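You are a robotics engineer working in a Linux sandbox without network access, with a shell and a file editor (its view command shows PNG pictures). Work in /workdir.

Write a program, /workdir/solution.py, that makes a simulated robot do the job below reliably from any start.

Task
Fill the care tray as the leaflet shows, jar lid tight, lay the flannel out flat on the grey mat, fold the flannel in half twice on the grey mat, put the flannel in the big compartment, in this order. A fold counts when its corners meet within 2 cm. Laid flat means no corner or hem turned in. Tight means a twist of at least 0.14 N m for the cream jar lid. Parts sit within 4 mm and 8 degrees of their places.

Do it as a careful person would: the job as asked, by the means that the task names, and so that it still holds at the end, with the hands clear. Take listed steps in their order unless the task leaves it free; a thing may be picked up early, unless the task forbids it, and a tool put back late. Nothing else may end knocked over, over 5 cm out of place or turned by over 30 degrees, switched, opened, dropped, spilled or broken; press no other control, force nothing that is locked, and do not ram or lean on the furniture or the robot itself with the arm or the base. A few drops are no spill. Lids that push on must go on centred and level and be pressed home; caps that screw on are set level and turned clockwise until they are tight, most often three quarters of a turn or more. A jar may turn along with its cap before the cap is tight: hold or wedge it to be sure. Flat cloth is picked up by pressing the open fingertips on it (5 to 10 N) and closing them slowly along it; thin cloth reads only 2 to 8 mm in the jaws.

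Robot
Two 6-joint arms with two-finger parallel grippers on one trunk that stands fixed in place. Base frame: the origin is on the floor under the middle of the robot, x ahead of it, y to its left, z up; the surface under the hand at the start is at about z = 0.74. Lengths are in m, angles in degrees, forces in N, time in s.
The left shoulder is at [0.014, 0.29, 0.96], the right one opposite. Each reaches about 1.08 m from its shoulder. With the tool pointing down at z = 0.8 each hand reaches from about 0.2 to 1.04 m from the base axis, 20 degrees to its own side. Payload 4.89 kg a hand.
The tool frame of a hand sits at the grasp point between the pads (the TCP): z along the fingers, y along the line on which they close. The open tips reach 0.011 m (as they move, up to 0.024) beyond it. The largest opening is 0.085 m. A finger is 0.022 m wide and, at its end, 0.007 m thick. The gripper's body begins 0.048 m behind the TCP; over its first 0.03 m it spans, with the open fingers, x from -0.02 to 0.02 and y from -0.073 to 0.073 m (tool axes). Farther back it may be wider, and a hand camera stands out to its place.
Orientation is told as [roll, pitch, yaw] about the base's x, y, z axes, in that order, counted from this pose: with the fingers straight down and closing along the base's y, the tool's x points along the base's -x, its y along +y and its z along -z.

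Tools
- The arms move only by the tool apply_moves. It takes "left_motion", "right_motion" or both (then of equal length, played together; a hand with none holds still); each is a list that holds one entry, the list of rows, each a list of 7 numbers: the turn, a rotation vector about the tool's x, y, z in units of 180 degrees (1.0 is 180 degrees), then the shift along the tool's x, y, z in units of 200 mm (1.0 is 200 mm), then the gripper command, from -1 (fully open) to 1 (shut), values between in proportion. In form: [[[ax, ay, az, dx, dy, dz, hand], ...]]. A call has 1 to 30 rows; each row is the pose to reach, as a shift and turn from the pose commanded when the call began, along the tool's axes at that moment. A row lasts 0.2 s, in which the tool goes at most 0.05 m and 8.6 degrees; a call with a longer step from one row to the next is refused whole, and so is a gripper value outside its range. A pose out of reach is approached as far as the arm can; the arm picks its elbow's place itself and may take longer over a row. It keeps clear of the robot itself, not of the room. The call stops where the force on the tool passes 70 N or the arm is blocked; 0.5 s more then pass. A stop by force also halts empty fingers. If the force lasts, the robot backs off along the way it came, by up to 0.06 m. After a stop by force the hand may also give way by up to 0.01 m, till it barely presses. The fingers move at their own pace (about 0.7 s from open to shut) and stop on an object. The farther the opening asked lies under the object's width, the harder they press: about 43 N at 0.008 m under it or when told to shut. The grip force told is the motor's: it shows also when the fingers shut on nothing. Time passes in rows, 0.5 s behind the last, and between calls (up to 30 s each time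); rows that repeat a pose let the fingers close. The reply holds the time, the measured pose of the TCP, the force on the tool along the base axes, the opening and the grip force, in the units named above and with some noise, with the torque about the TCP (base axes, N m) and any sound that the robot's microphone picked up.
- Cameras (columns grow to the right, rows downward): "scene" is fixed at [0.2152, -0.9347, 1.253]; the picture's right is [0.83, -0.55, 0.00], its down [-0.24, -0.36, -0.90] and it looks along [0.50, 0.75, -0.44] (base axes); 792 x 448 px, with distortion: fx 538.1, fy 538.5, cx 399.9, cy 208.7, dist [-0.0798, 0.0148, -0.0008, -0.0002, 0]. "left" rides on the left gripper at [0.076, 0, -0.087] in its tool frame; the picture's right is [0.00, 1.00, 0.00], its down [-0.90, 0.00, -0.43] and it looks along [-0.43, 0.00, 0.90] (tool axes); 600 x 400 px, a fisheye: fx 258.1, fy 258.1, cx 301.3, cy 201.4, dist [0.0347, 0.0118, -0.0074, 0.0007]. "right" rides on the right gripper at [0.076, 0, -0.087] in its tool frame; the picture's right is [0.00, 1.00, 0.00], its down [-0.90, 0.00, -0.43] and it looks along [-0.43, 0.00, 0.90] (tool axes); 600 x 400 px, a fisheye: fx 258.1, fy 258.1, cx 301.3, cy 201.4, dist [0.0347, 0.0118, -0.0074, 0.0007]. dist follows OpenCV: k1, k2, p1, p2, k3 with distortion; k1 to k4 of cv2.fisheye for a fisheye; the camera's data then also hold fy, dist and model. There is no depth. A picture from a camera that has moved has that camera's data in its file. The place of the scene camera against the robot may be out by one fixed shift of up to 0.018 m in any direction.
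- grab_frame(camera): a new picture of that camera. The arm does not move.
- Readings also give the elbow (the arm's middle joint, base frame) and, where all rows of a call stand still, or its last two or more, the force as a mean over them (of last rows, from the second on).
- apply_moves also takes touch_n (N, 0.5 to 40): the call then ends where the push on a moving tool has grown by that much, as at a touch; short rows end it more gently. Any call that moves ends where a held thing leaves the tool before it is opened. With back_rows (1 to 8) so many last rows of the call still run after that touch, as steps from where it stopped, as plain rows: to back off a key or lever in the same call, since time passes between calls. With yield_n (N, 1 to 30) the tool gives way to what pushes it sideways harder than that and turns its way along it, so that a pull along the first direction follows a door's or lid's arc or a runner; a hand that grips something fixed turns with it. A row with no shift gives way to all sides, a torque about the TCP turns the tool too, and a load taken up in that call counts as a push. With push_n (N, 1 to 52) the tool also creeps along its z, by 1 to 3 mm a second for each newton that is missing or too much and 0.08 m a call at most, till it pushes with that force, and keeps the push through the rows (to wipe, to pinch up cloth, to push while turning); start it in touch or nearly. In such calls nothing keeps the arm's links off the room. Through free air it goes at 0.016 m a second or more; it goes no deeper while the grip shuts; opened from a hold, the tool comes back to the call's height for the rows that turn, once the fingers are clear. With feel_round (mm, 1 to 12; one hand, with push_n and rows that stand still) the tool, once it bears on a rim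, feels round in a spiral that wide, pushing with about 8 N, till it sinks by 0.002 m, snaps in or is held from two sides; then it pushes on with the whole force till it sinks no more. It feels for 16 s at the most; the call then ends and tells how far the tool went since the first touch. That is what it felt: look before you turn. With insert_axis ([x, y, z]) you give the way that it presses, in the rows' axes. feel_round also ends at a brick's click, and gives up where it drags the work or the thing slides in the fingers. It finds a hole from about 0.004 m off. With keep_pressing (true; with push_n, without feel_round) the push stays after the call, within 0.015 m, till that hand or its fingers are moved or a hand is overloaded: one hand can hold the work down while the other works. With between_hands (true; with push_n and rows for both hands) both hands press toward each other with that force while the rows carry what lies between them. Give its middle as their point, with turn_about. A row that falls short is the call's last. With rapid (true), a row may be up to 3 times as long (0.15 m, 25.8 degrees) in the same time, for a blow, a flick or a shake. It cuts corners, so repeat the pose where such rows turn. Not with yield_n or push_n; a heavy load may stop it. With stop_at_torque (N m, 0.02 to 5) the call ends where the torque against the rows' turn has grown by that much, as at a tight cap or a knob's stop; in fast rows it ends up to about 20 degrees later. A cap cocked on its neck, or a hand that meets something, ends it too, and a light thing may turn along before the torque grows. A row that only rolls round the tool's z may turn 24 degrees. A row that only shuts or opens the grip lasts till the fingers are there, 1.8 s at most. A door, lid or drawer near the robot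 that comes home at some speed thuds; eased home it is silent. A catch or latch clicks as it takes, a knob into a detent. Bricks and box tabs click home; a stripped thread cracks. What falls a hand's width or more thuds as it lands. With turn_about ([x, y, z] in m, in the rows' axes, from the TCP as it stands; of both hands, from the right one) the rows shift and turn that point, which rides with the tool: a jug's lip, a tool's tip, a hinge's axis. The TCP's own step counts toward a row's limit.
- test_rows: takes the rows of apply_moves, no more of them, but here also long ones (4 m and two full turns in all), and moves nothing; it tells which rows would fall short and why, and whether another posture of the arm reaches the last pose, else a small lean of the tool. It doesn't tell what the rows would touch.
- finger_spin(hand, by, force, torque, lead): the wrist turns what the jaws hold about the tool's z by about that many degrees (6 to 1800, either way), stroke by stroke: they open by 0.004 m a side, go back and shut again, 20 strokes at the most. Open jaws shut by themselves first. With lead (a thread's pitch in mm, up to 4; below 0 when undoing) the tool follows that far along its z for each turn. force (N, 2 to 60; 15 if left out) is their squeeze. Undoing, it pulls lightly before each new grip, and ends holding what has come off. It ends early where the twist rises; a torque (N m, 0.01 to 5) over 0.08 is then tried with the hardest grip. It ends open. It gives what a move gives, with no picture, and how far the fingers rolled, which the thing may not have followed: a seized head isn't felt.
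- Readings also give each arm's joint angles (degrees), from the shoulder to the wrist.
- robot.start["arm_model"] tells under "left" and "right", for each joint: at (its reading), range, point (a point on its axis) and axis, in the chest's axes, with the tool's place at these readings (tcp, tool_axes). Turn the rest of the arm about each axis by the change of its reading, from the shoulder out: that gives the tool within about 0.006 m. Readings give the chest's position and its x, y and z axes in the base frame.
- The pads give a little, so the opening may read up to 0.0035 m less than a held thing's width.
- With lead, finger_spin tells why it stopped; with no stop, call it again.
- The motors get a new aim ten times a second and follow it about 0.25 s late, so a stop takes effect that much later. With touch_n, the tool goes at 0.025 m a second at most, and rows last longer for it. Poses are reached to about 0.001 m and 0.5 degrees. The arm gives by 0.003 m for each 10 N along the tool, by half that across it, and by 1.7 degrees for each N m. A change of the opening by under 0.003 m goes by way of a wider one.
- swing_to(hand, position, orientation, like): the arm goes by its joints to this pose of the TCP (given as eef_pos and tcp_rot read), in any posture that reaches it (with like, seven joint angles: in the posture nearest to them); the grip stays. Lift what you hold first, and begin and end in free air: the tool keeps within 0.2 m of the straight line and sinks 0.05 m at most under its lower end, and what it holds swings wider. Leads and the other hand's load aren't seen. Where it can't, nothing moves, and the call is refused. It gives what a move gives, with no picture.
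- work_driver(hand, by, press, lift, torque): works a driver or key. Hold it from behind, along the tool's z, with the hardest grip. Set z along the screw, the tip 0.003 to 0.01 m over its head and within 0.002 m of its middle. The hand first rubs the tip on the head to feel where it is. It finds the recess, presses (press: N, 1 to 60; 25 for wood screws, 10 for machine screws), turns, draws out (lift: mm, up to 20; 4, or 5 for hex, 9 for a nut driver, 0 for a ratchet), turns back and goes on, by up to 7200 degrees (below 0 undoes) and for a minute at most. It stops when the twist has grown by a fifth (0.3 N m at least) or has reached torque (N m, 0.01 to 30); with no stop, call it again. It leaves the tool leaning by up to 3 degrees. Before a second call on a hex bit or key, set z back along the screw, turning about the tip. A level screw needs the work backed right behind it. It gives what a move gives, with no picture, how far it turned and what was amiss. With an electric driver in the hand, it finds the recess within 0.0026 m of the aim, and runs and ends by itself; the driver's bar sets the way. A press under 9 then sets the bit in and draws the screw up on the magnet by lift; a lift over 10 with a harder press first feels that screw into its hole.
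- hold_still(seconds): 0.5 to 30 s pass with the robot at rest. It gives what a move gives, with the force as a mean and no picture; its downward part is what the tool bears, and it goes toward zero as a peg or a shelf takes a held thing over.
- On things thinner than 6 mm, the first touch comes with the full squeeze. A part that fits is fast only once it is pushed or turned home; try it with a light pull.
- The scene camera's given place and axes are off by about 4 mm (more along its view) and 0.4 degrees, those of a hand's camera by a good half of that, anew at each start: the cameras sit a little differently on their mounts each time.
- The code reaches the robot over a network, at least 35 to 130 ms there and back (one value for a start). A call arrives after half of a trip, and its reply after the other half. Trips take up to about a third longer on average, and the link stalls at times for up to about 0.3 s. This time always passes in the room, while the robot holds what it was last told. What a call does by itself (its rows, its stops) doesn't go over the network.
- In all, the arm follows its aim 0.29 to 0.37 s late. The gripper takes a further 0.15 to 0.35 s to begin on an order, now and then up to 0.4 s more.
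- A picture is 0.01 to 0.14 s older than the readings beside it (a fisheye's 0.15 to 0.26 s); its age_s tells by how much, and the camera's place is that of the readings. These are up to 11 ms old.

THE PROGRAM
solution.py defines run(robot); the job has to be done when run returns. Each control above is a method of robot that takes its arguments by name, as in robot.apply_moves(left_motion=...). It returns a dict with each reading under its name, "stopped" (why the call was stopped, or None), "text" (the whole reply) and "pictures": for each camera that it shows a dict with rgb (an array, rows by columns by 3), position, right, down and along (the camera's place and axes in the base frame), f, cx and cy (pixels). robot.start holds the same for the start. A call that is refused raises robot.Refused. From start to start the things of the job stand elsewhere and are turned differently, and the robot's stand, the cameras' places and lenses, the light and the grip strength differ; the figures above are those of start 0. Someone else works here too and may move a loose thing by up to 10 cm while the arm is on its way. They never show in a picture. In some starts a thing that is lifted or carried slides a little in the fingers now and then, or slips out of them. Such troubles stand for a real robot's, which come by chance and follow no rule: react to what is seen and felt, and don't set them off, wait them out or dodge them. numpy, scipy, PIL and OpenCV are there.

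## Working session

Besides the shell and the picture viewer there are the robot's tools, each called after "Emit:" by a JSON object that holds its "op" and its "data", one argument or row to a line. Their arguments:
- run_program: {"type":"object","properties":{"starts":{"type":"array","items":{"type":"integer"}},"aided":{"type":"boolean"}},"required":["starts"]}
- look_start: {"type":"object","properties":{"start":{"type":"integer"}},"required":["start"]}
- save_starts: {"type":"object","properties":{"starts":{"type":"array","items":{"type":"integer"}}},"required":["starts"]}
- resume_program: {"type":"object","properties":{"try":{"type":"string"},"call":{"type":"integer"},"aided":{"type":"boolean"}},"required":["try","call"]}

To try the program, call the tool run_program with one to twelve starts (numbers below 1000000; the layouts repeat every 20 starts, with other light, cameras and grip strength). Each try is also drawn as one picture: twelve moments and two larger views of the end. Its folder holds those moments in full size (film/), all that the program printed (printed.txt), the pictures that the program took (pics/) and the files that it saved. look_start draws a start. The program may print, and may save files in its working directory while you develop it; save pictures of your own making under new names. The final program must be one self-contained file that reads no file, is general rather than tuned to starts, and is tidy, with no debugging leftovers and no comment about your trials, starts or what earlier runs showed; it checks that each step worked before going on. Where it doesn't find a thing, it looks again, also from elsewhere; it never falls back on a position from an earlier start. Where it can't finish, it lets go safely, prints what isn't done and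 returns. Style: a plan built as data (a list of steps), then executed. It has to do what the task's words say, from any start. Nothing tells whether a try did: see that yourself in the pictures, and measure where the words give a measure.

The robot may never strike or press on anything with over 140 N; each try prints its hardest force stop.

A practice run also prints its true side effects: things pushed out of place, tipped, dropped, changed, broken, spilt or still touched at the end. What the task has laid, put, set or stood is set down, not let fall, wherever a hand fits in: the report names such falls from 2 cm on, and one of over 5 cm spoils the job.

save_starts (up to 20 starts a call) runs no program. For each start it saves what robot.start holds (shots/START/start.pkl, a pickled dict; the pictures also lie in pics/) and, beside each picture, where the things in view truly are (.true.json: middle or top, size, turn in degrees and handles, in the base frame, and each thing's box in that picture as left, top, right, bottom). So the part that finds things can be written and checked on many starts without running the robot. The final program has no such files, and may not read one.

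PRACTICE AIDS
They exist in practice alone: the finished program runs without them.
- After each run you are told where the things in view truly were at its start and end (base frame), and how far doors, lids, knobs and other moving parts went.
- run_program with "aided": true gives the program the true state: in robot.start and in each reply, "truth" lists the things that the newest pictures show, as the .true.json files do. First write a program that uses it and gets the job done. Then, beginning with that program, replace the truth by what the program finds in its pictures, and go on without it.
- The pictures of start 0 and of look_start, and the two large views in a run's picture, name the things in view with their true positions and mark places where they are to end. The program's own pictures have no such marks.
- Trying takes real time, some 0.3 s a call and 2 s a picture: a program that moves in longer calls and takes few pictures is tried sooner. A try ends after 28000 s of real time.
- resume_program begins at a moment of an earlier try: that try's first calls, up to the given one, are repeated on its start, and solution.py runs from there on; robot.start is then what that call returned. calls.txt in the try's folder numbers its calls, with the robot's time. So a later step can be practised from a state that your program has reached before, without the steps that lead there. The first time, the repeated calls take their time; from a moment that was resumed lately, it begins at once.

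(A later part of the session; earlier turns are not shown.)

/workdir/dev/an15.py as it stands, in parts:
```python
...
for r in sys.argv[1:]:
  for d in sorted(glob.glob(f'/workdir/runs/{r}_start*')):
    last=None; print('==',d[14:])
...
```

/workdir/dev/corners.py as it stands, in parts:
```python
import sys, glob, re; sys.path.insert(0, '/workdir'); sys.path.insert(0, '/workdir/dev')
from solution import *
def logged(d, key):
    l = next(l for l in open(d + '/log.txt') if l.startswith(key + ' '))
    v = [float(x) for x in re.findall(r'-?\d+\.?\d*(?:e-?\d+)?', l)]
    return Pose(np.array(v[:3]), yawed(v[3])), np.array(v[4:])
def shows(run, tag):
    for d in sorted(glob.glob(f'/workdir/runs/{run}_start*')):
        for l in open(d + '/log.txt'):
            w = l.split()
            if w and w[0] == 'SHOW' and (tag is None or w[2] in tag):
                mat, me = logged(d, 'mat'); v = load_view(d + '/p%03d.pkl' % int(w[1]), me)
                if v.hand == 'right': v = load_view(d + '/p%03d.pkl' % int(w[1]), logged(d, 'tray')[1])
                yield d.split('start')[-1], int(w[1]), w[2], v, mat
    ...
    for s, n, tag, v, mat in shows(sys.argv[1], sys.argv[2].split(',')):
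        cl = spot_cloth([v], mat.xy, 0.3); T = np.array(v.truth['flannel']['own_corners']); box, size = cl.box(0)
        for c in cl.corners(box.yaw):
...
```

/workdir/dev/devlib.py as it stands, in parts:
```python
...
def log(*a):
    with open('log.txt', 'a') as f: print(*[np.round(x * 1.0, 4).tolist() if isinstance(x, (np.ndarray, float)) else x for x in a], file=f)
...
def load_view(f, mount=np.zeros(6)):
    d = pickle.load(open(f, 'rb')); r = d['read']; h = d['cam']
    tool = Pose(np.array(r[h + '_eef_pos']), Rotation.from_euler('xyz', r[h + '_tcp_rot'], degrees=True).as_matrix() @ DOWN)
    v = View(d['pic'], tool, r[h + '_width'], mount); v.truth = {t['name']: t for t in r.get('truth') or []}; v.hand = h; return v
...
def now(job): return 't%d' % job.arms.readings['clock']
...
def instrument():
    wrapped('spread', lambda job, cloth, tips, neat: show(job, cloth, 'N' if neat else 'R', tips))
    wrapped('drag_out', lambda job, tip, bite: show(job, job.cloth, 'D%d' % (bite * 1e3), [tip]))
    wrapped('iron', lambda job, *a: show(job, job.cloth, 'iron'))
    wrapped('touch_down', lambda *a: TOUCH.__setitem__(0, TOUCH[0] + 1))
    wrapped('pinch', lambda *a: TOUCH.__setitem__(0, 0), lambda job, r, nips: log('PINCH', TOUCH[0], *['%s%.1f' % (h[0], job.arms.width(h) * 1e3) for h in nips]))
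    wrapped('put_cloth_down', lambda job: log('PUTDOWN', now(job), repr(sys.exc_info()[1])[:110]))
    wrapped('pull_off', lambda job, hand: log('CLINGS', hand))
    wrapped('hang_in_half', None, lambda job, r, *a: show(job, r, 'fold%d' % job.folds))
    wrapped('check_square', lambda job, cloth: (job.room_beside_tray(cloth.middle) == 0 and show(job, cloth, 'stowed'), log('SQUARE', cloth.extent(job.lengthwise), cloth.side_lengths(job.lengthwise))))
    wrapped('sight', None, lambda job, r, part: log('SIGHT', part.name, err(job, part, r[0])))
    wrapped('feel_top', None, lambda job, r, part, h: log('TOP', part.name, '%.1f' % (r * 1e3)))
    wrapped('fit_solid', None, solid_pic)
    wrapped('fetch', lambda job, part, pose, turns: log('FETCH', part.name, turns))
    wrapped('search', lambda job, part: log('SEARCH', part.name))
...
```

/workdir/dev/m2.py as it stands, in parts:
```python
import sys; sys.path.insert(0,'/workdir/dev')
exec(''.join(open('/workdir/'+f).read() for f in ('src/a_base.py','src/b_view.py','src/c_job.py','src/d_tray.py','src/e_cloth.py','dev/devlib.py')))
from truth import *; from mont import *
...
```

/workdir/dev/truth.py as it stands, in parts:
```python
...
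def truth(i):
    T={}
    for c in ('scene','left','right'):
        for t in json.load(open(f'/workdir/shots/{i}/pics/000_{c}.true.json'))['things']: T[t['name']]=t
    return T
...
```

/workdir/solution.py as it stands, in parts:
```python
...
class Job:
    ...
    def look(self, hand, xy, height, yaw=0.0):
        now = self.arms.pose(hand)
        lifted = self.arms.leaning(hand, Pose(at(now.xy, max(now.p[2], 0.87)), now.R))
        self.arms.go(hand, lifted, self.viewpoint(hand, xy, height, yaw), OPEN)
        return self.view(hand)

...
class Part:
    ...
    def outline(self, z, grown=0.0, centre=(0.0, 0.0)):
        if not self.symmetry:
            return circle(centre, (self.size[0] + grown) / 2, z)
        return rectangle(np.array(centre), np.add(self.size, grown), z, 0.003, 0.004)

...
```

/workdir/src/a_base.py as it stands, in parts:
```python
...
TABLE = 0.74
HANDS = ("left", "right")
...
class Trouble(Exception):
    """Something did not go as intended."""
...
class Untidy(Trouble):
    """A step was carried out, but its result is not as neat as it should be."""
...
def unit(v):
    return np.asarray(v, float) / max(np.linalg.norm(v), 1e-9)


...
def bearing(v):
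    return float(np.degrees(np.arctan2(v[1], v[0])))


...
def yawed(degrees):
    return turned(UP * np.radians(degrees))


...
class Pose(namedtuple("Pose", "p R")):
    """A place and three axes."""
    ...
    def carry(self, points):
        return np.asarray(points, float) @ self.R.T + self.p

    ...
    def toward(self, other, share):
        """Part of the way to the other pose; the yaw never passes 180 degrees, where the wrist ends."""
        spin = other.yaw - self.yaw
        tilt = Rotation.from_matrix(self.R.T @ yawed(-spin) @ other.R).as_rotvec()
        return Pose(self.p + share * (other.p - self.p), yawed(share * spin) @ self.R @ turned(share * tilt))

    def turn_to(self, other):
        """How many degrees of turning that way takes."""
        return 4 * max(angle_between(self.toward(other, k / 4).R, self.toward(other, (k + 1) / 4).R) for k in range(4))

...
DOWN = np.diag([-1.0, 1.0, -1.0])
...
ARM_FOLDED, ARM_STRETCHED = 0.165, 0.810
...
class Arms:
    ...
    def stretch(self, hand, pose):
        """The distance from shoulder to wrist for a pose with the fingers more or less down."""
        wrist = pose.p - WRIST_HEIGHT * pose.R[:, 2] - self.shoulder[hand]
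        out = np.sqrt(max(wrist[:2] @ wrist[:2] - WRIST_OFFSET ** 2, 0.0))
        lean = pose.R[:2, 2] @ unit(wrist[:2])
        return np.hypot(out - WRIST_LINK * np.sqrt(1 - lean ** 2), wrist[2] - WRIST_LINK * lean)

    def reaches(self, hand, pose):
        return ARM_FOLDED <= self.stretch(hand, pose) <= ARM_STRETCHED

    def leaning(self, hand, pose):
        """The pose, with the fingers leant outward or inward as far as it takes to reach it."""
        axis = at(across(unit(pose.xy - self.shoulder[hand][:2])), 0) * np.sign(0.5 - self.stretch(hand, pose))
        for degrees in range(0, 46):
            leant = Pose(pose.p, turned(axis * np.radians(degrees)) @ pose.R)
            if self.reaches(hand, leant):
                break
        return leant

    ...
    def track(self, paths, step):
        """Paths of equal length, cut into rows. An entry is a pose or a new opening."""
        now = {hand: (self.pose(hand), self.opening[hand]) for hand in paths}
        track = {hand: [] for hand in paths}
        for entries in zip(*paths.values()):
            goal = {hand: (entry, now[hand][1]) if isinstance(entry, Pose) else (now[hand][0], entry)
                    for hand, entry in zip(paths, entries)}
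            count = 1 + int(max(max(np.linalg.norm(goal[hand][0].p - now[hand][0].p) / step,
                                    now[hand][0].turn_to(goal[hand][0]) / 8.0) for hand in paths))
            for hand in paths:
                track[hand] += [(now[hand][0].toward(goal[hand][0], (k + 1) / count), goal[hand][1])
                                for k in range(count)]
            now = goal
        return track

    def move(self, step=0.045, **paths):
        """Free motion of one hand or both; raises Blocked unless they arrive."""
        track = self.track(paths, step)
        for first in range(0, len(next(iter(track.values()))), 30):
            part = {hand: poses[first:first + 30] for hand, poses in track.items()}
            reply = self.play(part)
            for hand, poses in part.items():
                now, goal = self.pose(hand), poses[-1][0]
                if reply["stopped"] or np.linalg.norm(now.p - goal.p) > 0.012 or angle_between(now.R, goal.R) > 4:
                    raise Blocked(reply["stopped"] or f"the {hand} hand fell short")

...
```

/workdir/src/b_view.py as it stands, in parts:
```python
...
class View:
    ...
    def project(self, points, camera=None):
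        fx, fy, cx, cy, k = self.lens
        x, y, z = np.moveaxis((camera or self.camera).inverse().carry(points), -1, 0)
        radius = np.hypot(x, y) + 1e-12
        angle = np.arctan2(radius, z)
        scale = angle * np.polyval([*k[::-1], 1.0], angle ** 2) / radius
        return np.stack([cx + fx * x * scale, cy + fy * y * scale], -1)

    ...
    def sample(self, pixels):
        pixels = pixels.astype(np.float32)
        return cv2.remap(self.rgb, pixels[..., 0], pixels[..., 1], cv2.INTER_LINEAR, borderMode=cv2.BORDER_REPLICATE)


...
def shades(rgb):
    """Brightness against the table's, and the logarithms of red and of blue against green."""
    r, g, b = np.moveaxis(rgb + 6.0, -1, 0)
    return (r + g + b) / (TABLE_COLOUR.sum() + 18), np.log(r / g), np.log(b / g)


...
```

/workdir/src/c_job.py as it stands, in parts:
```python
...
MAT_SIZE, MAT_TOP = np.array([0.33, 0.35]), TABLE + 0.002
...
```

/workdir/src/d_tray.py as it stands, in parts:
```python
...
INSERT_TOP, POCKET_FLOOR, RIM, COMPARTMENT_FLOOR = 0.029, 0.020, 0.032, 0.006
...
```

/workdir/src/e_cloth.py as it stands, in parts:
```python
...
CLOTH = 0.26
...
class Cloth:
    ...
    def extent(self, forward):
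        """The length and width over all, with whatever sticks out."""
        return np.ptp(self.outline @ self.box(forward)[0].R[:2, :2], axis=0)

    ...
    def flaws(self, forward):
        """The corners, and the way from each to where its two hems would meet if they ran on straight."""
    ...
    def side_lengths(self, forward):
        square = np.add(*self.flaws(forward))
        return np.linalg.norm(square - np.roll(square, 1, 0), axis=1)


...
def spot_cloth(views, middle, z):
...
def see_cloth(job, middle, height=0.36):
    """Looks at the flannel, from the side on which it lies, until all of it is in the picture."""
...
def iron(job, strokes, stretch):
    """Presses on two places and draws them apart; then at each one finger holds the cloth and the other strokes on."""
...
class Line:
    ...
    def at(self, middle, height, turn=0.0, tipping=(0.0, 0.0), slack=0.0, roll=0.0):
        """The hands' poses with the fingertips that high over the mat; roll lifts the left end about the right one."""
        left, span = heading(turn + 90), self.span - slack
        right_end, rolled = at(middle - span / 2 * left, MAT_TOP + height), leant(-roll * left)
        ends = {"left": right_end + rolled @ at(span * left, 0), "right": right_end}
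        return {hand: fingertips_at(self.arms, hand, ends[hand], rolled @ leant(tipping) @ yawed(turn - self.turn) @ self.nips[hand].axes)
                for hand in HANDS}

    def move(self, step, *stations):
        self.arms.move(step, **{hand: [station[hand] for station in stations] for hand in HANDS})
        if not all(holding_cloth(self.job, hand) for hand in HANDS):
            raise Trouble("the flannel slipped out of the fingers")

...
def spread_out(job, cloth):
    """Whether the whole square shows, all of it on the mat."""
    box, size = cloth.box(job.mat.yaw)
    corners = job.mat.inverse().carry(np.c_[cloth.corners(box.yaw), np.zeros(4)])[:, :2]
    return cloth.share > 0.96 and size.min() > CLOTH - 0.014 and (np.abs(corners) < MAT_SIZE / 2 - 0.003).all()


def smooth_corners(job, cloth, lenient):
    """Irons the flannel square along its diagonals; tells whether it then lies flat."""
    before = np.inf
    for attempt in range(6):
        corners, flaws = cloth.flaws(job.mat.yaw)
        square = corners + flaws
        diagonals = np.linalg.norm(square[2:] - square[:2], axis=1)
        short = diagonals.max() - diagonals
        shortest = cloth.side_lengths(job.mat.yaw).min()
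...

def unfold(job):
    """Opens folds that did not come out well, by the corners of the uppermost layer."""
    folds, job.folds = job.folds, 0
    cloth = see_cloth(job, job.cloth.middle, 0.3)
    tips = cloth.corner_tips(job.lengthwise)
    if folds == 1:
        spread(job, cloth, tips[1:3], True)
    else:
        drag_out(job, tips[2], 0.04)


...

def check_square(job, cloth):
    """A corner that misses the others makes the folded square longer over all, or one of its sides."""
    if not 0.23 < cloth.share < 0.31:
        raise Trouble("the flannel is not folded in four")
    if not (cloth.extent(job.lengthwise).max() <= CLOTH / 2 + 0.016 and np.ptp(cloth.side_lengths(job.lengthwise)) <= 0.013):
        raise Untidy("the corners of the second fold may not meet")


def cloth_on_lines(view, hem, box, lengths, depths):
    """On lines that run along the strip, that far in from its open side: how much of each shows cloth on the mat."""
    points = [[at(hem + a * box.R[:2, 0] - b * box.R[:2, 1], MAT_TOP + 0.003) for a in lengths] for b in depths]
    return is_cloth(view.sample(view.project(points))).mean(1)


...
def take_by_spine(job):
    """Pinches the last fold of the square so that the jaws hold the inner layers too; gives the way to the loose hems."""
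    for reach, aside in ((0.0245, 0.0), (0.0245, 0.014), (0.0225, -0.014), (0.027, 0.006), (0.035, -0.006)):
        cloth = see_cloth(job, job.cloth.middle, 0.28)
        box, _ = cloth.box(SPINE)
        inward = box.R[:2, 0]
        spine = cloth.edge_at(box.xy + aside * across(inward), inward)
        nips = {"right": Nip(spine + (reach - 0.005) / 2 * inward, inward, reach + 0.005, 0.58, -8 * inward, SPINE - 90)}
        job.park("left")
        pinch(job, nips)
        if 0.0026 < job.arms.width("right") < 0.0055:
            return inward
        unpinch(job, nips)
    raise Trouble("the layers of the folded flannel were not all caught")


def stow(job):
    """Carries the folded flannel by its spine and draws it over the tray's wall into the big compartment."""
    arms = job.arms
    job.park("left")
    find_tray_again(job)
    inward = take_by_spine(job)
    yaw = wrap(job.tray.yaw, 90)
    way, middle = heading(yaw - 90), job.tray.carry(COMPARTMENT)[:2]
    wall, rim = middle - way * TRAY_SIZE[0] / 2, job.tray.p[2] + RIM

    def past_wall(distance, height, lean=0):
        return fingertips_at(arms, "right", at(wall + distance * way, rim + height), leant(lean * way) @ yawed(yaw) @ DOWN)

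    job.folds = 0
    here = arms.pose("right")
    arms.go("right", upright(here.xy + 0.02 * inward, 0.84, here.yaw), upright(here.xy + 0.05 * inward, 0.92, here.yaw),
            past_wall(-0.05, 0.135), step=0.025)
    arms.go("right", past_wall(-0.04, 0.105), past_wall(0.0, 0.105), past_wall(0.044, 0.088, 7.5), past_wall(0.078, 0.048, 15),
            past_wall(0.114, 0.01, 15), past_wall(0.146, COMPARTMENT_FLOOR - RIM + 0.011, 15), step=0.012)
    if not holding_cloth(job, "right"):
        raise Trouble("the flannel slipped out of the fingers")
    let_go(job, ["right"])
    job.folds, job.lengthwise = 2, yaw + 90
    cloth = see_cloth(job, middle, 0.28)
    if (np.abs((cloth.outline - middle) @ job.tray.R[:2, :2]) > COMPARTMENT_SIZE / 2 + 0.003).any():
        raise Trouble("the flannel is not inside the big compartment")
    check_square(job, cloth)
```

```bash
cd /workdir && cat > dev/an16.py <<'E'
import sys, os; sys.path.insert(0,'/workdir/dev')
from corners import *
out=[]
for r in sys.argv[2:]:
  for d in sorted(glob.glob(f'/workdir/runs/{r}_start*')):
    for l in open(d+'/log.txt'):
        w=l.split()
        if w and w[0]=='SHOW' and w[2]==sys.argv[1] and 'FL' in w:
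            f=d+'/p%03d.pkl'%int(w[1])
            try:
                v=load_view(f,logged(d,'mat')[1])
                if v.hand=='right': v=load_view(f,logged(d,'tray')[1])
            except Exception: continue
            T=np.array(v.truth['flannel']['own_corners']); m=np.array(v.truth['flannel']['centre'][:2])
            g=np.linalg.norm(T[:,None]-T[None],axis=-1).max(); g2=np.linalg.norm((T[:,None]-T[None])[...,:2],axis=-1).max()
            st=w[2]=='stowed'
            c=spot_cloth([v],m,(TABLE+COMPARTMENT_FLOOR if st else MAT_TOP)+0.006)
            if c is None or g>0.06: continue
            fw=bearing(T[:,:2].mean(0)-c.middle)-45
            box,size=c.box(fw); ext=c.extent(fw); s=c.side_lengths(fw); co,fl=c.flaws(fw)
            tip=np.array([np.cos(np.radians(box.yaw+45)),np.sin(np.radians(box.yaw+45))])
            out.append((g2,'%s gap %2d xy %2d share %.3f box %s ext %s sides %s ptp %2d fl %s'%(d[14:].replace('_start',':').ljust(8),g*1e3,g2*1e3,c.share,np.round(size*1e3).astype(int),np.round(ext*1e3).astype(int),np.round(s*1e3).astype(int),np.ptp(s)*1e3,np.round(np.linalg.norm(fl,axis=1)*1e3).astype(int))))
for _,t in sorted(out): print(t)
E
python3 dev/an16.py stowed 052 053 054 056 057 058; echo; python3 dev/an16.py fold2 057 058
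```

```text
052:81   gap 10 xy  7 share 0.275 box [136 136] ext [141 137] sides [137 136 135 134] ptp  2 fl [8 4 2 2]
053:80   gap  9 xy  8 share 0.279 box [137 135] ext [142 139] sides [139 132 135 139] ptp  7 fl [3 2 3 0]
058:192  gap 12 xy 12 share 0.281 box [138 137] ext [142 139] sides [136 132 140 142] ptp 10 fl [4 9 4 5]
053:89   gap 14 xy 13 share 0.264 box [132 133] ext [141 136] sides [127 133 136 133] ptp  8 fl [9 8 1 1]
054:104  gap 19 xy 14 share 0.259 box [131 133] ext [138 142] sides [131 127 131 138] ptp 10 fl [ 4  4 14  3]
054:104  gap 16 xy 15 share 0.264 box [131 137] ext [134 143] sides [131 124 133 145] ptp 21 fl [ 5  4 12  4]
054:104  gap 15 xy 15 share 0.261 box [131 136] ext [134 143] sides [131 123 131 144] ptp 20 fl [ 4  5 10  4]
053:96   gap 18 xy 16 share 0.274 box [137 134] ext [140 138] sides [136 135 138 134] ptp  4 fl [9 4 2 3]
052:84   gap 22 xy 16 share 0.273 box [133 137] ext [140 145] sides [134 131 132 146] ptp 15 fl [11  8 10  6]
052:99   gap 17 xy 16 share 0.274 box [138 135] ext [138 136] sides [135 131 140 138] ptp  8 fl [2 5 5 7]
058:199  gap 16 xy 16 share 0.280 box [138 136] ext [143 140] sides [138 132 139 140] ptp  7 fl [ 9  9 10  4]
056:132  gap 16 xy 16 share 0.249 box [127 136] ext [134 139] sides [143 138 106 138] ptp 36 fl [15  4  4  3]
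054:109  gap 17 xy 16 share 0.275 box [136 135] ext [143 141] sides [134 131 138 138] ptp  6 fl [3 3 8 4]
058:189  gap 17 xy 16 share 0.274 box [136 133] ext [144 138] sides [137 131 135 136] ptp  5 fl [4 2 2 1]
058:191  gap 17 xy 17 share 0.290 box [145 135] ext [148 139] sides [140 133 148 137] ptp 14 fl [3 8 4 2]
054:109  gap 19 xy 17 share 0.273 box [136 134] ext [143 138] sides [135 130 137 139] ptp  9 fl [4 6 6 3]
053:86   gap 18 xy 17 share 0.264 box [132 134] ext [137 137] sides [131 132 133 136] ptp  4 fl [8 6 2 2]
056:140  gap 18 xy 18 share 0.281 box [137 137] ext [142 142] sides [138 135 138 141] ptp  5 fl [10  5  6  4]
058:185  gap 21 xy 18 share 0.272 box [135 134] ext [143 143] sides [132 128 138 141] ptp 12 fl [4 8 9 2]
054:109  gap 32 xy 19 share 0.286 box [140 137] ext [144 141] sides [138 137 141 138] ptp  3 fl [1 8 2 5]
058:192  gap 21 xy 20 share 0.284 box [139 137] ext [146 139] sides [136 136 142 139] ptp  6 fl [ 4 10  4  2]
058:183  gap 20 xy 20 share 0.280 box [140 135] ext [149 138] sides [131 131 149 138] ptp 17 fl [2 8 5 4]
052:83   gap 23 xy 21 share 0.279 box [138 135] ext [149 140] sides [132 133 146 139] ptp 14 fl [ 3 12 12  4]
053:98   gap 28 xy 23 share 0.271 box [128 140] ext [137 146] sides [127 135 129 145] ptp 17 fl [8 2 5 2]
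052:105  gap 23 xy 23 share 0.278 box [134 141] ext [141 144] sides [130 134 140 147] ptp 17 fl [ 5  9 16  4]
053:82   gap 26 xy 24 share 0.262 box [131 135] ext [140 140] sides [137 129 123 140] ptp 17 fl [ 5 10  3  1]
052:114  gap 25 xy 24 share 0.270 box [136 133] ext [148 137] sides [129 124 148 142] ptp 24 fl [ 5 13 12  2]
056:137  gap 25 xy 25 share 0.242 box [133 129] ext [139 138] sides [138  97 135 154] ptp 56 fl [10 13 20  2]
052:87   gap 26 xy 26 share 0.289 box [138 142] ext [145 151] sides [148 136 129 151] ptp 21 fl [ 7  4  3 21]
058:194  gap 31 xy 29 share 0.278 box [140 133] ext [144 142] sides [141 126 138 142] ptp 16 fl [ 3  9 19  3]
058:196  gap 30 xy 30 share 0.291 box [141 139] ext [145 148] sides [140 132 142 148] ptp 16 fl [ 2  8 16  6]
052:102  gap 31 xy 31 share 0.289 box [142 139] ext [156 142] sides [140 140 145 138] ptp  7 fl [13 18 13  3]

057:174  gap 12 xy  8 share 0.264 box [134 132] ext [138 135] sides [133 131 134 133] ptp  3 fl [4 3 1 2]
058:189  gap 14 xy  8 share 0.273 box [136 133] ext [142 136] sides [137 132 135 135] ptp  5 fl [4 4 1 1]
057:161  gap 10 xy  9 share 0.266 box [134 133] ext [137 136] sides [133 130 134 136] ptp  5 fl [1 3 3 4]
057:165  gap 15 xy  9 share 0.269 box [136 134] ext [139 138] sides [136 128 135 138] ptp  9 fl [7 4 4 5]
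057:165  gap 16 xy  9 share 0.264 box [131 135] ext [140 139] sides [133 130 128 140] ptp 11 fl [7 5 3 7]
057:161  gap 11 xy  9 share 0.269 box [136 132] ext [139 135] sides [137 133 134 132] ptp  5 fl [3 3 1 3]
057:163  gap 12 xy 10 share 0.272 box [134 136] ext [138 138] sides [135 136 134 136] ptp  1 fl [5 5 1 3]
057:179  gap 11 xy 10 share 0.266 box [134 133] ext [139 136] sides [135 131 134 135] ptp  3 fl [ 4  4  1 12]
058:183  gap 11 xy 10 share 0.268 box [135 132] ext [139 136] sides [134 128 138 135] ptp  9 fl [5 5 3 1]
057:175  gap 14 xy 11 share 0.270 box [136 133] ext [139 136] sides [137 133 133 134] ptp  4 fl [3 4 2 2]
057:179  gap 11 xy 11 share 0.252 box [134 129] ext [140 133] sides [133 120 134 136] ptp 16 fl [ 8  3  2 14]
057:166  gap 12 xy 11 share 0.263 box [134 131] ext [137 134] sides [134 132 133 130] ptp  4 fl [4 2 1 2]
058:185  gap 18 xy 12 share 0.270 box [136 133] ext [140 135] sides [138 133 134 132] ptp  5 fl [3 4 4 5]
057:160  gap 15 xy 12 share 0.270 box [135 134] ext [139 136] sides [138 133 133 135] ptp  5 fl [ 4  3  2 10]
057:163  gap 15 xy 12 share 0.271 box [135 134] ext [141 137] sides [131 131 139 138] ptp  7 fl [3 4 5 3]
057:164  gap 14 xy 12 share 0.276 box [136 137] ext [142 140] sides [132 134 140 139] ptp  7 fl [5 5 6 1]
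057:175  gap 15 xy 12 share 0.271 box [134 135] ext [140 142] sides [130 131 137 140] ptp  9 fl [4 3 8 2]
058:199  gap 13 xy 13 share 0.268 box [136 132] ext [140 135] sides [135 129 137 134] ptp  7 fl [5 4 4 3]
057:168  gap 18 xy 13 share 0.269 box [135 133] ext [141 138] sides [140 131 131 135] ptp  9 fl [3 3 4 7]
058:192  gap 14 xy 13 share 0.274 box [136 135] ext [138 141] sides [136 129 136 141] ptp 11 fl [6 4 4 3]
057:164  gap 13 xy 13 share 0.271 box [137 132] ext [140 137] sides [137 134 137 131] ptp  6 fl [5 4 5 2]
057:164  gap 14 xy 14 share 0.266 box [136 130] ext [140 137] sides [135 129 138 130] ptp  9 fl [9 4 5 3]
058:192  gap 15 xy 14 share 0.273 box [138 132] ext [142 137] sides [138 131 138 134] ptp  6 fl [6 4 7 3]
057:165  gap 30 xy 16 share 0.242 box [123 138] ext [145 146] sides [ 87 142 159 143] ptp 71 fl [21 27  7 11]
058:194  gap 18 xy 16 share 0.263 box [135 131] ext [137 134] sides [137 129 133 133] ptp  8 fl [5 2 4 3]
058:191  gap 17 xy 17 share 0.270 box [136 133] ext [141 135] sides [137 132 134 133] ptp  4 fl [6 3 2 2]
058:196  gap 17 xy 17 share 0.268 box [135 132] ext [140 137] sides [131 130 140 135] ptp 10 fl [10  5  4  1]
057:166  gap 19 xy 18 share 0.271 box [135 134] ext [143 146] sides [131 125 140 145] ptp 19 fl [ 2  3 15  5]
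057:163  gap 36 xy 18 share 0.249 box [131 138] ext [148 147] sides [104 127 159 156] ptp 55 fl [30 25  7 26]
057:166  gap 20 xy 20 share 0.270 box [134 136] ext [138 142] sides [130 133 138 137] ptp  7 fl [ 3  4 14  6]
058:182  gap 22 xy 22 share 0.274 box [137 133] ext [144 138] sides [141 127 134 138] ptp 13 fl [13  3  3  1]
057:164  gap 36 xy 23 share 0.238 box [120 139] ext [138 151] sides [ 90 131 144 148] ptp 58 fl [25 21  9 14]
058:197  gap 32 xy 24 share 0.284 box [137 137] ext [146 149] sides [150 130 130 146] ptp 20 fl [ 3  4  1 17]
057:170  gap 25 xy 25 share 0.272 box [136 134] ext [141 138] sides [136 130 137 136] ptp  6 fl [8 4 7 1]
057:166  gap 31 xy 27 share 0.213 box [106 137] ext [131 150] sides [ 77 142 153 157] ptp 79 fl [40 36 12 22]
057:178  gap 44 xy 32 share 0.242 box [121 134] ext [153 148] sides [ 88 129 169 157] ptp 80 fl [23 24  9 20]
057:179  gap 32 xy 32 share 0.205 box [ 87 152] ext [114 187] sides [ 95 124 118 202] ptp 106 fl [45 30 36 27]
058:183  gap 33 xy 33 share 0.271 box [138 132] ext [141 140] sides [139 125 137 137] ptp 13 fl [9 3 8 1]
057:178  gap 37 xy 33 share 0.275 box [141 132] ext [148 135] sides [135 132 147 133] ptp 15 fl [ 4  4 17  3]
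058:193  gap 34 xy 34 share 0.269 box [141 128] ext [148 137] sides [134 116 152 142] ptp 36 fl [ 9  6 19  3]
057:179  gap 38 xy 37 share 0.233 box [101 159] ext [120 176] sides [107 159 104 156] ptp 55 fl [20  3 13 14]
057:175  gap 43 xy 41 share 0.263 box [127 147] ext [140 160] sides [ 93 136 155 159] ptp 66 fl [22 22  9 13]
057:170  gap 47 xy 47 share 0.273 box [139 133] ext [141 138] sides [136 129 141 136] ptp 12 fl [ 7  3 12  5]
057:174  gap 48 xy 47 share 0.310 box [158 132] ext [184 154] sides [186 133 138 140] ptp 52 fl [ 2  2 39 40]
057:178  gap 49 xy 49 share 0.259 box [137 129] ext [142 138] sides [134 119 140 137] ptp 20 fl [ 5  8 11 10]
057:178  gap 50 xy 50 share 0.269 box [137 132] ext [142 137] sides [135 134 139 130] ptp  9 fl [3 4 9 4]
057:175  gap 50 xy 50 share 0.255 box [133 135] ext [149 146] sides [ 93 131 174 162] ptp 81 fl [24 32 13 16]
057:163  gap 54 xy 54 share 0.254 box [130 143] ext [142 152] sides [101 136 159 158] ptp 57 fl [24 31 14 33]
```

```bash
cd /workdir; grep -E "^#(96|97|98|99|100|101) " runs/058_start187/log.txt | cut -c1-600; sed -n 1,210p src/b_view.py | grep -n "class View" -A48
```

```text
#96 apply t=171  r [0.959, -0.2334, 1.0284] [5.3, -9.4, -12.7] F[-0.5, -0.1, 0.5] w0.0851 right hand out of reach, approached as far as the arm can: row 3 (row 3: joint 3 at its end (1 is at the shoulder); short by 0.011 m and 2.0 degrees)
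#97 apply t=172  r [0.9586, -0.2339, 1.028] [5.3, -9.2, -12.6] F[0.7, 0.1, -0.6] w0.0851
#98 apply t=173  r [0.9578, -0.2342, 1.0337] [5.5, -9.5, -12.7] F[0.6, 0.2, 0.4] w0.0851 right hand out of reach, approached as far as the arm can: row 1 (row 1: joint 3 at its end (1 is at the shoulder); short by 0.007 m and 0.0 degrees)
#99 apply t=174  r [0.9578, -0.2339, 1.0338] [5.5, -9.5, -12.7] F[0.3, 0.2, -0.4] w0.0851
#100 apply t=175  r [0.9573, -0.2345, 1.0374] [5.5, -9.6, -12.7] F[-0.1, -0.3, 1.3] w0.0851 right hand out of reach, approached as far as the arm can: row 1 (row 1: joint 3 at its end (1 is at the shoulder); short by 0.008 m and 0.0 degrees)
#101 apply t=176  r [0.9572, -0.2345, 1.0374] [5.5, -9.6, -12.7] F[0.1, 1.4, 0.2] w0.0851
14:class View:
15-    """A picture of a hand's fisheye camera, with the place from which it was taken."""
16-
17-    def __init__(self, picture, tool, opening, mount_error=np.zeros(6)):
18-        self.rgb = balanced(picture["rgb"])
19-        self.lens = picture["f"], picture["fy"], picture["cx"], picture["cy"], np.array(picture["dist"])
20-        axes = Rotation.from_matrix(np.column_stack([picture[k] for k in ("right", "down", "along")]))
21-        self.told = Pose(np.array(picture["position"], float), axes.as_matrix())
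22-        self.camera = self.told.nudged(mount_error)
23-        self.tool, self.opening = tool, opening
24-
25-    def project(self, points, camera=None):
26-        fx, fy, cx, cy, k = self.lens
27-        x, y, z = np.moveaxis((camera or self.camera).inverse().carry(points), -1, 0)
28-        radius = np.hypot(x, y) + 1e-12
29-        angle = np.arctan2(radius, z)
30-        scale = angle * np.polyval([*k[::-1], 1.0], angle ** 2) / radius
31-        return np.stack([cx + fx * x * scale, cy + fy * y * scale], -1)
32-
33-    def shows(self, points):
34-        """Which points lie inside the picture and are not hidden by the gripper."""
35-        u, v = np.moveaxis(self.project(points), -1, 0)
36-        height, width = self.rgb.shape[:2]
37-        seen = (u > 2) & (u < width - 3) & (v > 2) & (v < height - 3)
38-        seen &= np.hypot(u - width / 2, v - height / 2) < 0.49 * width
39-        eye = self.tool.inverse().carry(self.camera.p)
40-        ray = self.tool.inverse().carry(points) - eye
41-        for x in (0.014, 0.007, 0.0, -0.007, -0.014):
42-            share = (x - eye[0]) / np.minimum(ray[..., 0], -1e-6)
43-            y, z = np.abs(eye[1] + share * ray[..., 1]), eye[2] + share * ray[..., 2]
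44-            tips = 0.028 - 0.012 * (self.opening / OPEN) ** 2
45-            finger = (y > self.opening / 2 - 0.003) & (y < self.opening / 2 + 0.014 + 1.2 * (tips - z)) & (z < tips)
46-            seen &= ~((share < 1) & (finger | (z < -0.028)))
47-        return seen
48-
49-    def sample(self, pixels):
50-        pixels = pixels.astype(np.float32)
51-        return cv2.remap(self.rgb, pixels[..., 0], pixels[..., 1], cv2.INTER_LINEAR, borderMode=cv2.BORDER_REPLICATE)
52-
53-
54-class Chart:
55-    """A level plane as one or more views show it; rows run along x and columns along y."""
56-
57-    def __init__(self, views, low, high, z, cell):
58-        self.low, self.z, self.cell = np.array(low, float), z, cell
59-        x, y = (np.arange(a, b, cell) for a, b in zip(low, high))
60-        points = np.stack(np.broadcast_arrays(x[:, None], y[None, :], z), -1)
61-        self.xy = points[..., :2]
62-        self.rgb = np.zeros(points.shape, np.float32)
```

```bash
cd /workdir && python3 - <<'E'
p='src/a_base.py'; s=open(p).read()
s=s.replace('''                                    now[hand][0].turn_to(goal[hand][0]) / 8.0) for hand in paths))
            for hand in paths:
                track[hand] += [(now[hand][0].toward(goal[hand][0], (k + 1) / count), goal[hand][1])
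                                for k in range(count)]''','''                                    now[hand][0].turn_to(goal[hand][0]) / 7.5) for hand in paths))
            for hand in paths:
                track[hand] += [(now[hand][0].toward(goal[hand][0], (k + 1) / count), goal[hand][1])
                                for k in range(count)]''')
s=s.replace('''    def move(self, step=0.045, **paths):
        """Free motion of one hand or both; raises Blocked unless they arrive."""
        track = self.track(paths, step)
''','''    def move(self, step=0.045, **paths):
        """Free motion of one hand or both, leant where the reach asks for it; raises Blocked unless they arrive."""
        track = {hand: [(self.leaning(hand, pose, 0.003), opening) for pose, opening in poses]
                 for hand, poses in self.track(paths, step).items()}
''')
s=s.replace('''    def reaches(self, hand, pose):
        return ARM_FOLDED <= self.stretch(hand, pose) <= ARM_STRETCHED

    def leaning(self, hand, pose):''','''    def reaches(self, hand, pose, grace=0.0):
        return ARM_FOLDED - grace <= self.stretch(hand, pose) <= ARM_STRETCHED + grace

    def leaning(self, hand, pose, grace=0.0):''')
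s=s.replace('''            if self.reaches(hand, leant):
                break''','''            if self.reaches(hand, leant, grace):
                break''')
open(p,'w').write(s)

p='src/e_cloth.py'; s=open(p).read()
old=s[s.index('def smooth_corners'):s.index('def unfold')]
new='''def sound_corners(job, cloth):
    """Where the corners truly are, and how high: seen from above alone, one that stands up seems to lie farther out."""
    z, rays = cloth.chart.z, []
    for aside in (0.14, -0.14):
        view = job.look("left", cloth.middle + (0, aside), 0.36)
        corners = (spot_cloth([view], cloth.middle, z) or cloth).corners(cloth.box(job.mat.yaw)[0].yaw)
        rays.append((corners, (view.camera.xy - corners) / (view.camera.p[2] - z)))
    (shift, spread_of_rays), (middle, slant) = np.subtract(*rays), np.mean(rays, 0)
    heights = -(shift * spread_of_rays).sum(1) / (spread_of_rays ** 2).sum(1)
    return middle + slant * heights[:, None], heights + z - MAT_TOP


def shortfall(square):
    """By how much each diagonal is shorter than the longer one."""
    diagonals = np.linalg.norm(square[2:] - square[:2], axis=1)
    return diagonals.max() - diagonals


def smooth_corners(job, cloth, lenient):
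    """Irons the flannel square along its diagonals; tells whether it then lies flat."""
    before = np.inf
    for attempt in range(6):
        corners, flaws = cloth.flaws(job.mat.yaw)
        short = shortfall(corners + flaws)
        shortest = cloth.side_lengths(job.mat.yaw).min()
        outward = np.array([unit(corner - cloth.middle) for corner in corners])
        flaws -= outward * np.minimum((flaws * outward).sum(1, keepdims=True), 0)
        sizes = np.linalg.norm(flaws, axis=1)
        blunt = cloth.blunt(job.mat.yaw)
        if sizes.max() > 0.03 or not spread_out(job, cloth):
            break
        poor = sizes > 0.013 if lenient else (sizes > 0.007) | blunt
        whole = cloth.share > 1.0 and shortest > CLOTH - 0.003
        if attempt and whole and not poor.any():
            corners, heights = sound_corners(job, cloth)
            short, poor = shortfall(corners), heights > (0.02 if lenient else 0.0105)
            if not poor.any() and short.max() < (0.009 if lenient else 0.0045):
                return True
        amiss = sizes[poor].sum() + 0.01 * (blunt & poor).sum() + 2 * max(CLOTH - 0.003 - shortest, 0) + 0.004 * (not whole)
        if amiss > max(before - 0.004, 0):
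            break
        ways = [unit(flaw + 0.006 * out) for flaw, out in zip(flaws, outward)]
        for k in np.argsort(short):
            ends = dict(zip(HANDS, (1, 3) if k else (2, 0)))
            if not attempt or not whole or poor[k::2].any() or short[k] > 0.004:
                iron(job, {hand: (corners[end] - 0.02 * outward[end], ways[end]) for hand, end in ends.items()},
                     min(0.004 + short[k], 0.017))
        before = amiss or np.inf
        cloth = see_cloth(job, cloth.middle)
    return False


'''
s=s.replace(old,new)
old=s[s.index('def check_square'):s.index('def cloth_on_lines')]
new='''def check_square(job, cloth, slack=0.0):
    """A corner that misses the others makes the folded square longer, or one of its sides, or bends its outline."""
    if not 0.23 < cloth.share < 0.31:
        raise Trouble("the flannel is not folded in four")
    excess = cloth.extent(job.lengthwise) - CLOTH / 2
    uneven = np.ptp(cloth.side_lengths(job.lengthwise))
    bent = np.linalg.norm(cloth.flaws(job.lengthwise)[1], axis=1).max()
    if not (excess[0] <= 0.016 + slack and excess[1] <= 0.0145 and uneven <= 0.013 + slack and bent <= 0.012):
        raise Untidy("the corners of the second fold may not meet")


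'''
s=s.replace(old,new)
s=s.replace('''        raise Trouble("the flannel is not inside the big compartment")
    check_square(job, cloth)''','''        raise Trouble("the flannel is not inside the big compartment")
    check_square(job, cloth, 0.003)''')
open(p,'w').write(s)
E
sed -i "s/wrapped('check_square', lambda job, cloth: /wrapped('check_square', lambda job, cloth, *a: /" dev/devlib.py
dev/mk t12; python3 dev/an12.py 052 053 054 056 | cut -c1-130; python3 -c "
from solution import *
class A(Arms):
    def __init__(s): s.shoulder={'right':np.array([0.014,-0.29,0.96])}
a=A(); print(a.stretch('right',Pose(np.array([0.9578, -0.2342, 1.0337]),Rotation.from_euler('xyz',[5.5,-9.5,-12.7],degrees=True).as_matrix()@DOWN)))"
```

```text
052:102 gap 32 al  -5  -1  26   1 lat   0   3 -11   0 z  0  9  2  9 | P3.6 2.7 2.7 (31) 
        gap 30 al  -4   4  20  -8 lat   0   0 -10   1 z  0  8  6 10
052:105 gap 29 al  -4  17  -2   2 lat  -7 -11  11   7 z  0  0  0 11 | P3.8 3.5 3.5 (23) 
        gap 23 al   5  12  -5  -7 lat  -8  -7   8   7 z  0  7  1 11
052:114 gap 46 al -33   2  11  -2 lat   9   1  -1 -10 z  0  0  3  9 | P3.8 3.8 3.8 (25) 
        gap 24 al -14   5  10  -5 lat   2   5  -2  -5 z  0  0  5 16
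052:117 gap 14 al  -8   2   4  -2 lat   3  -3  -1   1 z  0  0  7 12 | P8.0 8.0 8.0 (156) (156) 
        gap 156 al -46  50  42 -42 lat  36 -87 -13  13 z  4  0  0 10
052:81  gap 14 al -12   0   1   0 lat   2   0   0  -2 z  0  2  4  7 | P4.4 3.5 3.5 (10) 
        gap 10 al  -4   2   1  -1 lat  -1   1  -1   1 z  0  5  6 10
052:83  gap 12 al  -8   0   2   0 lat   2   1  -1  -2 z  0  5  6  8 | P6.7 3.4 3.4 (23) 
        gap 22 al  -6   6  10  -8 lat   2  -2  -7   3 z  0 11 12 11
052:84  gap 17 al  -9   0   3   0 lat   4   0   0  -4 z  0  0  5 13 | P3.6 3.6 3.6 (22) 
        gap 23 al  -4   1   8  -1 lat   7   4  -4  -7 z  0  1  6 18
052:87  gap 31 al -12   0   0   0 lat  16   4  -4 -10 z  0 13  4 10 | P3.2 3.2 3.2 (26) 
        gap 26 al   0   0   1 -10 lat  11   5 -14  -5 z  0 14  5  7
052:99  gap 13 al  -9   1   2  -1 lat   5  -1   1  -5 z  0  0  1  5 | P3.2 3.2 3.2 (17) 
        gap 17 al  -2   2   4  -8 lat   4   0   0 -10 z  0  4  5  7
053:80  gap 15 al  -9   1   3  -1 lat   5  -6   0   0 z  0  0  2  5 | P4.0 3.5 3.5 (9) 
        gap  9 al  -3   1   2  -1 lat   1  -5   0   0 z  0  0  4  7
053:82  gap 15 al  -7   1   2  -1 lat   4  -2   2  -4 z  0  1  4 12 | P3.3 3.3 3.3 (26) 
        gap 26 al   0   0   1  -3 lat   4  -1   1 -20 z  0  2  6 10
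053:85  gap 19 al  -5  -2   7   2 lat   5 -13   3  -3 z  0  0  5  9 | P2.5 2.5 2.5 2.5 (340) (340) P2.9 2.5 2.8 2.8 END
053:86  gap 18 al  -4  -5  10   4 lat   2 -11   0   0 z  0  2  5  8 | P4.5 4.1 4.1 (18) 
        gap 19 al   4  -7   7  -4 lat   0 -12   0   0 z  0  3  9  9
053:89  gap 12 al  -8   0   1   0 lat   2  -4   1  -1 z  0  0  5  9 | P4.7 4.2 4.2 (14) 
        gap 14 al  -3   3   5  -9 lat   0  -3   0   0 z  0  0  6  7
053:96  gap 13 al  -6   3   6  -3 lat  -2  -3   3   2 z  0  0  5 11 | P4.0 3.5 3.5 (18) 
        gap 18 al  -3   3   5 -12 lat   0  -1   0   1 z  0  0  5 11
053:98  gap 20 al  -9   2   0   0 lat   3   2  -6  -2 z  0  1 13 18 | P5.4 5.0 5.0 (28) 
        gap 28 al  -3   0   2   0 lat   4   9 -14  -4 z  0  2 18 25
054:104 gap 29 al -25   0   4   0 lat   0   0   3  -4 z  0  1  5  8 | P3.3 3.3 3.3 (15) 
        gap 16 al   9   1  -1  -1 lat  -3   3  10  -5 z  3  0  5  6
054:106 gap 13 al  -8   0   4   0 lat  -6   4   0   0 z  0  0  1  6 | P8.0 (16) (16) (144) (144) (189) (189) P3.9 3.6 4.0 3.7 (283
054:107 gap 29 al  -2  22  -1   1 lat   0 -11   8   0 z  0  2  0  4 | P3.1 3.1 3.1 3.1 (355) (355) P2.6 2.6 2.6 2.6 (364) 11.2 11.
054:109 gap 19 al  -2  -3  11   2 lat   2 -14  -1   1 z  0  1  5 12 | P4.6 4.0 4.0 (19) 
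        gap 20 al   0   0   9  -7 lat   2 -14  -2   2 z  0  4  8 13
054:111 gap 17 al  -7   5   5  -5 lat  -2 -10   2   2 z  0  3  3  8 | P7.6 (17) (17) (227) (227) P5.1 P2.7 2.5 2.5 2.5 END
054:113 gap 15 al  -2   9   0   0 lat   1  -3   9  -1 z  0  4  4  6 | P8.4 (16) END
054:115 gap 17 al  -9   2   4  -2 lat   0  -1   4   0 z  0  1  2 16 | P6.4 (20) (20) END
054:116 gap 24 al  -6   6   7  -7 lat   3   1  -2  -1 z  0  4  4 24 | P8.0 (24) END
056:132 gap 14 al -11   2   3  -2 lat   0  -6   1   0 z  1  0  1  4 | P4.6 3.5 3.5 (16) 
        gap 16 al -12   3   3  -3 lat   0  -3   0   3 z  1  0  1  5
056:133 gap 26 al  -2 -11  11   2 lat  -3  -4   9   3 z  0  9  4 12 | P8.3 (26) P7.3 (27) P6.9 (27) P7.3 (24) P7.6 (26) (26) (26) 
056:136 gap 18 al  -1  12  -3   1 lat   6   4  -4 -10 z  0  7  8  8 | P8.3 (21) P6.6 (26) P6.4 (27) P5.9 (29) P6.6 (30) (30) (30) 
056:137 gap 13 al  -8   1   3  -1 lat   1  -1  -4   2 z  0  0  1  4 | P3.4 2.9 2.9 (25) 
        gap 26 al  -5   5   9 -11 lat   0   0 -14   0 z  0  0  1  5
056:140 gap 16 al  -9   1   3  -1 lat   2  -3  -2   2 z  0  1 10 10 | P4.2 3.6 3.6 (18) 
        gap 18 al  -2   2   3  -9 lat  -2   2  -6   5 z  0  3 12  8
056:143 gap 15 al -10   0   2   0 lat   3  -3  -1   1 z  0  0  2 11 | P6.5 (20) P8.8 (34) P7.4 (36) P3.9 3.7 3.7 (31) (31) (31) (3
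0.8449639961586514
```

```bash
cd /workdir && python3 - <<'E'
p='src/a_base.py'; s=open(p).read()
s=s.replace("return ARM_FOLDED - grace <= self.stretch","return ARM_FOLDED <= self.stretch").replace("self.leaning(hand, pose, 0.003)","self.leaning(hand, pose, 0.012)")
open(p,'w').write(s)
p='src/e_cloth.py'; s=open(p).read()
s=s.replace("((0.0245, 0.0), (0.0245, 0.014), (0.0225, -0.014), (0.027, 0.006), (0.035, -0.006))","((0.034, 0.0), (0.0245, 0.012), (0.0245, -0.012), (0.0225, 0.0), (0.027, 0.006))")
open(p,'w').write(s)
E
dev/mk t12; cat dev/t11.py | head -60; cat > /tmp/b.py <<'E'
import sys; sys.path.insert(0,'/workdir/dev')
from corners import *
d='/workdir/runs/058_start187'; tray,me=logged(d,'tray')
ims=[]
for n in (83,85,87):
    v=load_view(d+'/p%03d.pkl'%n,me); t=v.truth['horsehair brush']; c=np.array(t['centre'])
    px=np.int32(v.project(c)); im=np.clip(v.rgb,0,255).astype(np.uint8)[...,::-1]; im=cv2.copyMakeBorder(im,100,100,100,100,0)[px[1]:px[1]+200,px[0]:px[0]+200]; ims.append(cv2.resize(im,(400,400)))
    fr=Pose(at(c[:2],c[2]+0.017),yawed(t['yaw']))
    for y in (-0.012,-0.006,0,0.006,0.012):
        pts=fr.carry([[(x,y,0) for x in np.linspace(-0.035,0.035,15)]]); l,r,b=shades(v.sample(v.project(pts))); print(n,y,np.round([np.percentile(q,[10,50,90]) for q in (l,r,b)],2).tolist())
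cv2.imwrite('/workdir/view/a.png',np.hstack(ims)); print(t)
E
python3 /tmp/b.py; grep -n "SIGHT horse" -B3 runs/058_start187/log.txt | cut -c1-100; sed -n 1,13p src/b_view.py; grep -n "def shades" -A12 src/b_view.py
```

```text
PATIENCE = 230
def drop(local, lean=0):
    def mishap(job, part):
        held = take(job, part, *sight(job, part))
        pose = job.tray @ Pose(at(local, JAR.height + 0.012 + 0.025 * (part is LID)), np.eye(3))
        tool = choose_release(job, part, held, pose)
        travel(job, job.arms.leaning('right', Pose(tool.p + 0.015 * UP * bool(lean), tool.R @ turned((0, np.radians(lean), 0)))), tool.p[2], step=0.03)
        job.arms.play({'right': [(job.arms.pose('right'), OPEN)] * 6})
    return mishap
def tip(turns):
    def mishap(job, part):
        pose, _ = sight(job, part)
        fetch(job, part, pose.shifted(UP * part.height / 2), turns)
    return mishap
CASES = [(BLACK_TIN, drop((0.055, -0.125))), (BROWN_TIN, drop((0.04, -0.03))), (LID, tip(1)), (BROWN_TIN, tip(2)),
         (SUEDE, drop((0.0, -0.02), 15)), (BRUSH, drop((0.075, -0.05))), (BRUSH, drop((0.0, 0.085))), (JAR, drop(JAR.pocket)),
         (JAR, tip(1)), (JAR, drop((0.03, 0.075))), (LID, tip(2)), (LID, drop((0.04, 0.11)))]
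class Stop(BaseException): pass
def run(robot):
    global PATIENCE
    instrument(); job = Job(Arms(Spy(robot))); part, mishap = CASES[start_number() % 12]
    def limit(job, *a):
        if job.arms.readings['clock'] > 880: raise Stop()
    wrapped('see_cloth', None, None); inner = see_cloth
    def limited(job, *a):
        r = inner(job, *a)
        if not job.folds: limit(job)
        return r
    globals()['see_cloth'] = limited
    steps = {s.things[0]: logged_step(s) for s in PLAN if s.things}
    log('CASE', part.name)
    carry_out(job, [logged_step(s) for s in PLAN[:3]] + [steps[JAR]] * (part is LID))
    first = [1]
    def act(job, part):
        if first and first.pop():
            mishap(job, part); raise Trouble('made on purpose')
        steps[part].act(job, part)
    PATIENCE = job.arms.readings['clock'] + 130
    left, _ = carry_out(job, [dataclasses.replace(steps[part], act=act)])
    with suppress(Trouble): release(job); job.look('right', job.tray.xy, 0.3)
    log('END', 'FAILED' if left else 'ok', now(job), err(job, part, seat_of(job, part)))
    PATIENCE = 5000
    import io, contextlib
    with suppress(Stop), contextlib.redirect_stdout(io.StringIO()):
        carry_out(job, [logged_step(PLAN[-5])])
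        while job.arms.readings['clock'] < 700:
            left, _ = carry_out(job, [logged_step(s) for s in PLAN[-4:]]); log('DONE', len(left), now(job))
83 -0.012 [[0.32, 0.34, 0.65], [-0.08, 0.03, 0.09], [-0.12, -0.1, -0.06]]
83 -0.006 [[0.32, 0.34, 0.69], [-0.07, 0.05, 0.24], [-0.28, -0.11, -0.05]]
83 0 [[0.32, 0.32, 1.34], [-0.06, 0.05, 0.17], [-0.35, -0.12, -0.07]]
83 0.006 [[0.31, 0.54, 1.38], [-0.05, 0.06, 0.14], [-0.36, -0.13, -0.06]]
83 0.012 [[0.26, 0.68, 1.1], [-0.09, -0.04, 0.07], [-0.23, -0.11, -0.06]]
85 -0.012 [[0.33, 0.43, 0.59], [-0.01, 0.12, 0.14], [-0.15, -0.12, -0.09]]
85 -0.006 [[0.33, 0.55, 0.63], [-0.01, 0.23, 0.24], [-0.34, -0.26, -0.12]]
85 0 [[0.33, 1.37, 1.44], [-0.0, 0.15, 0.18], [-0.32, -0.31, -0.13]]
85 0.006 [[0.33, 1.39, 1.42], [0.01, 0.14, 0.17], [-0.4, -0.38, -0.11]]
85 0.012 [[0.33, 1.35, 1.43], [-0.01, 0.01, 0.03], [-0.28, -0.27, -0.12]]
87 -0.012 [[0.3, 0.55, 0.6], [0.1, 0.12, 0.15], [-0.12, -0.09, -0.08]]
87 -0.006 [[0.36, 0.53, 0.59], [0.12, 0.15, 0.17], [-0.22, -0.13, -0.09]]
87 0 [[1.21, 1.28, 1.4], [0.03, 0.14, 0.2], [-0.39, -0.37, -0.31]]
87 0.006 [[1.36, 1.41, 1.45], [-0.02, 0.01, 0.05], [-0.36, -0.33, -0.3]]
87 0.012 [[1.06, 1.38, 1.4], [-0.1, -0.0, 0.02], [-0.32, -0.27, -0.23]]
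{'name': 'horsehair brush', 'centre': [0.77, -0.353, 0.757], 'size': [0.1, 0.034, 0.032], 'yaw': -109.0, 'tilt': 84, 'foot_top_z': [0.738, 0.775]}
86-STEP seat_part horsehair brush t124
87-#72 apply t=129  r [0.7233, -0.3373, 0.8347] [-0.1, 0.1, 65.9] F[-0.3, -1.7, -0.5] w0.0847
88-#73 pic right FL [[0.725, 0.353, 0.742], [0.824, 0.304, 0.741], [0.917, 0.271, 0.741], [0.828, 0.
89:SIGHT horsehair brush ERR [-1.6, 0.6, 0.0] yaw -2 tilt 0
# ---------------------------------------------------------------- pictures

TABLE_COLOUR = np.array([112.0, 138.0, 116.0], np.float32)


def balanced(rgb):
    """A picture's colours as they would be in plain light, judged by the green table top."""
    rgb = rgb.astype(np.float32)
    r, g, b = np.moveaxis(rgb, -1, 0)
    green = (g > 1.1 * r) & (g > 1.04 * b) & (g > 60)
    return rgb * (TABLE_COLOUR / np.median(rgb[green], axis=0)) if green.sum() > 500 else rgb


83:def shades(rgb):
84-    """Brightness against the table's, and the logarithms of red and of blue against green."""
85-    r, g, b = np.moveaxis(rgb + 6.0, -1, 0)
86-    return (r + g + b) / (TABLE_COLOUR.sum() + 18), np.log(r / g), np.log(b / g)
87-
88-
89-def is_table(rgb):
90-    light, red, blue = shades(rgb)
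91-    return (red < -0.13) & (blue < -0.07) & (light > 0.4)
92-
93-
94-def stencil(boxes, yaw, cell, discs):
95-    """A turned correlation kernel; a box is (x, y, half x, half y, weight), and later ones cover earlier ones."""
```

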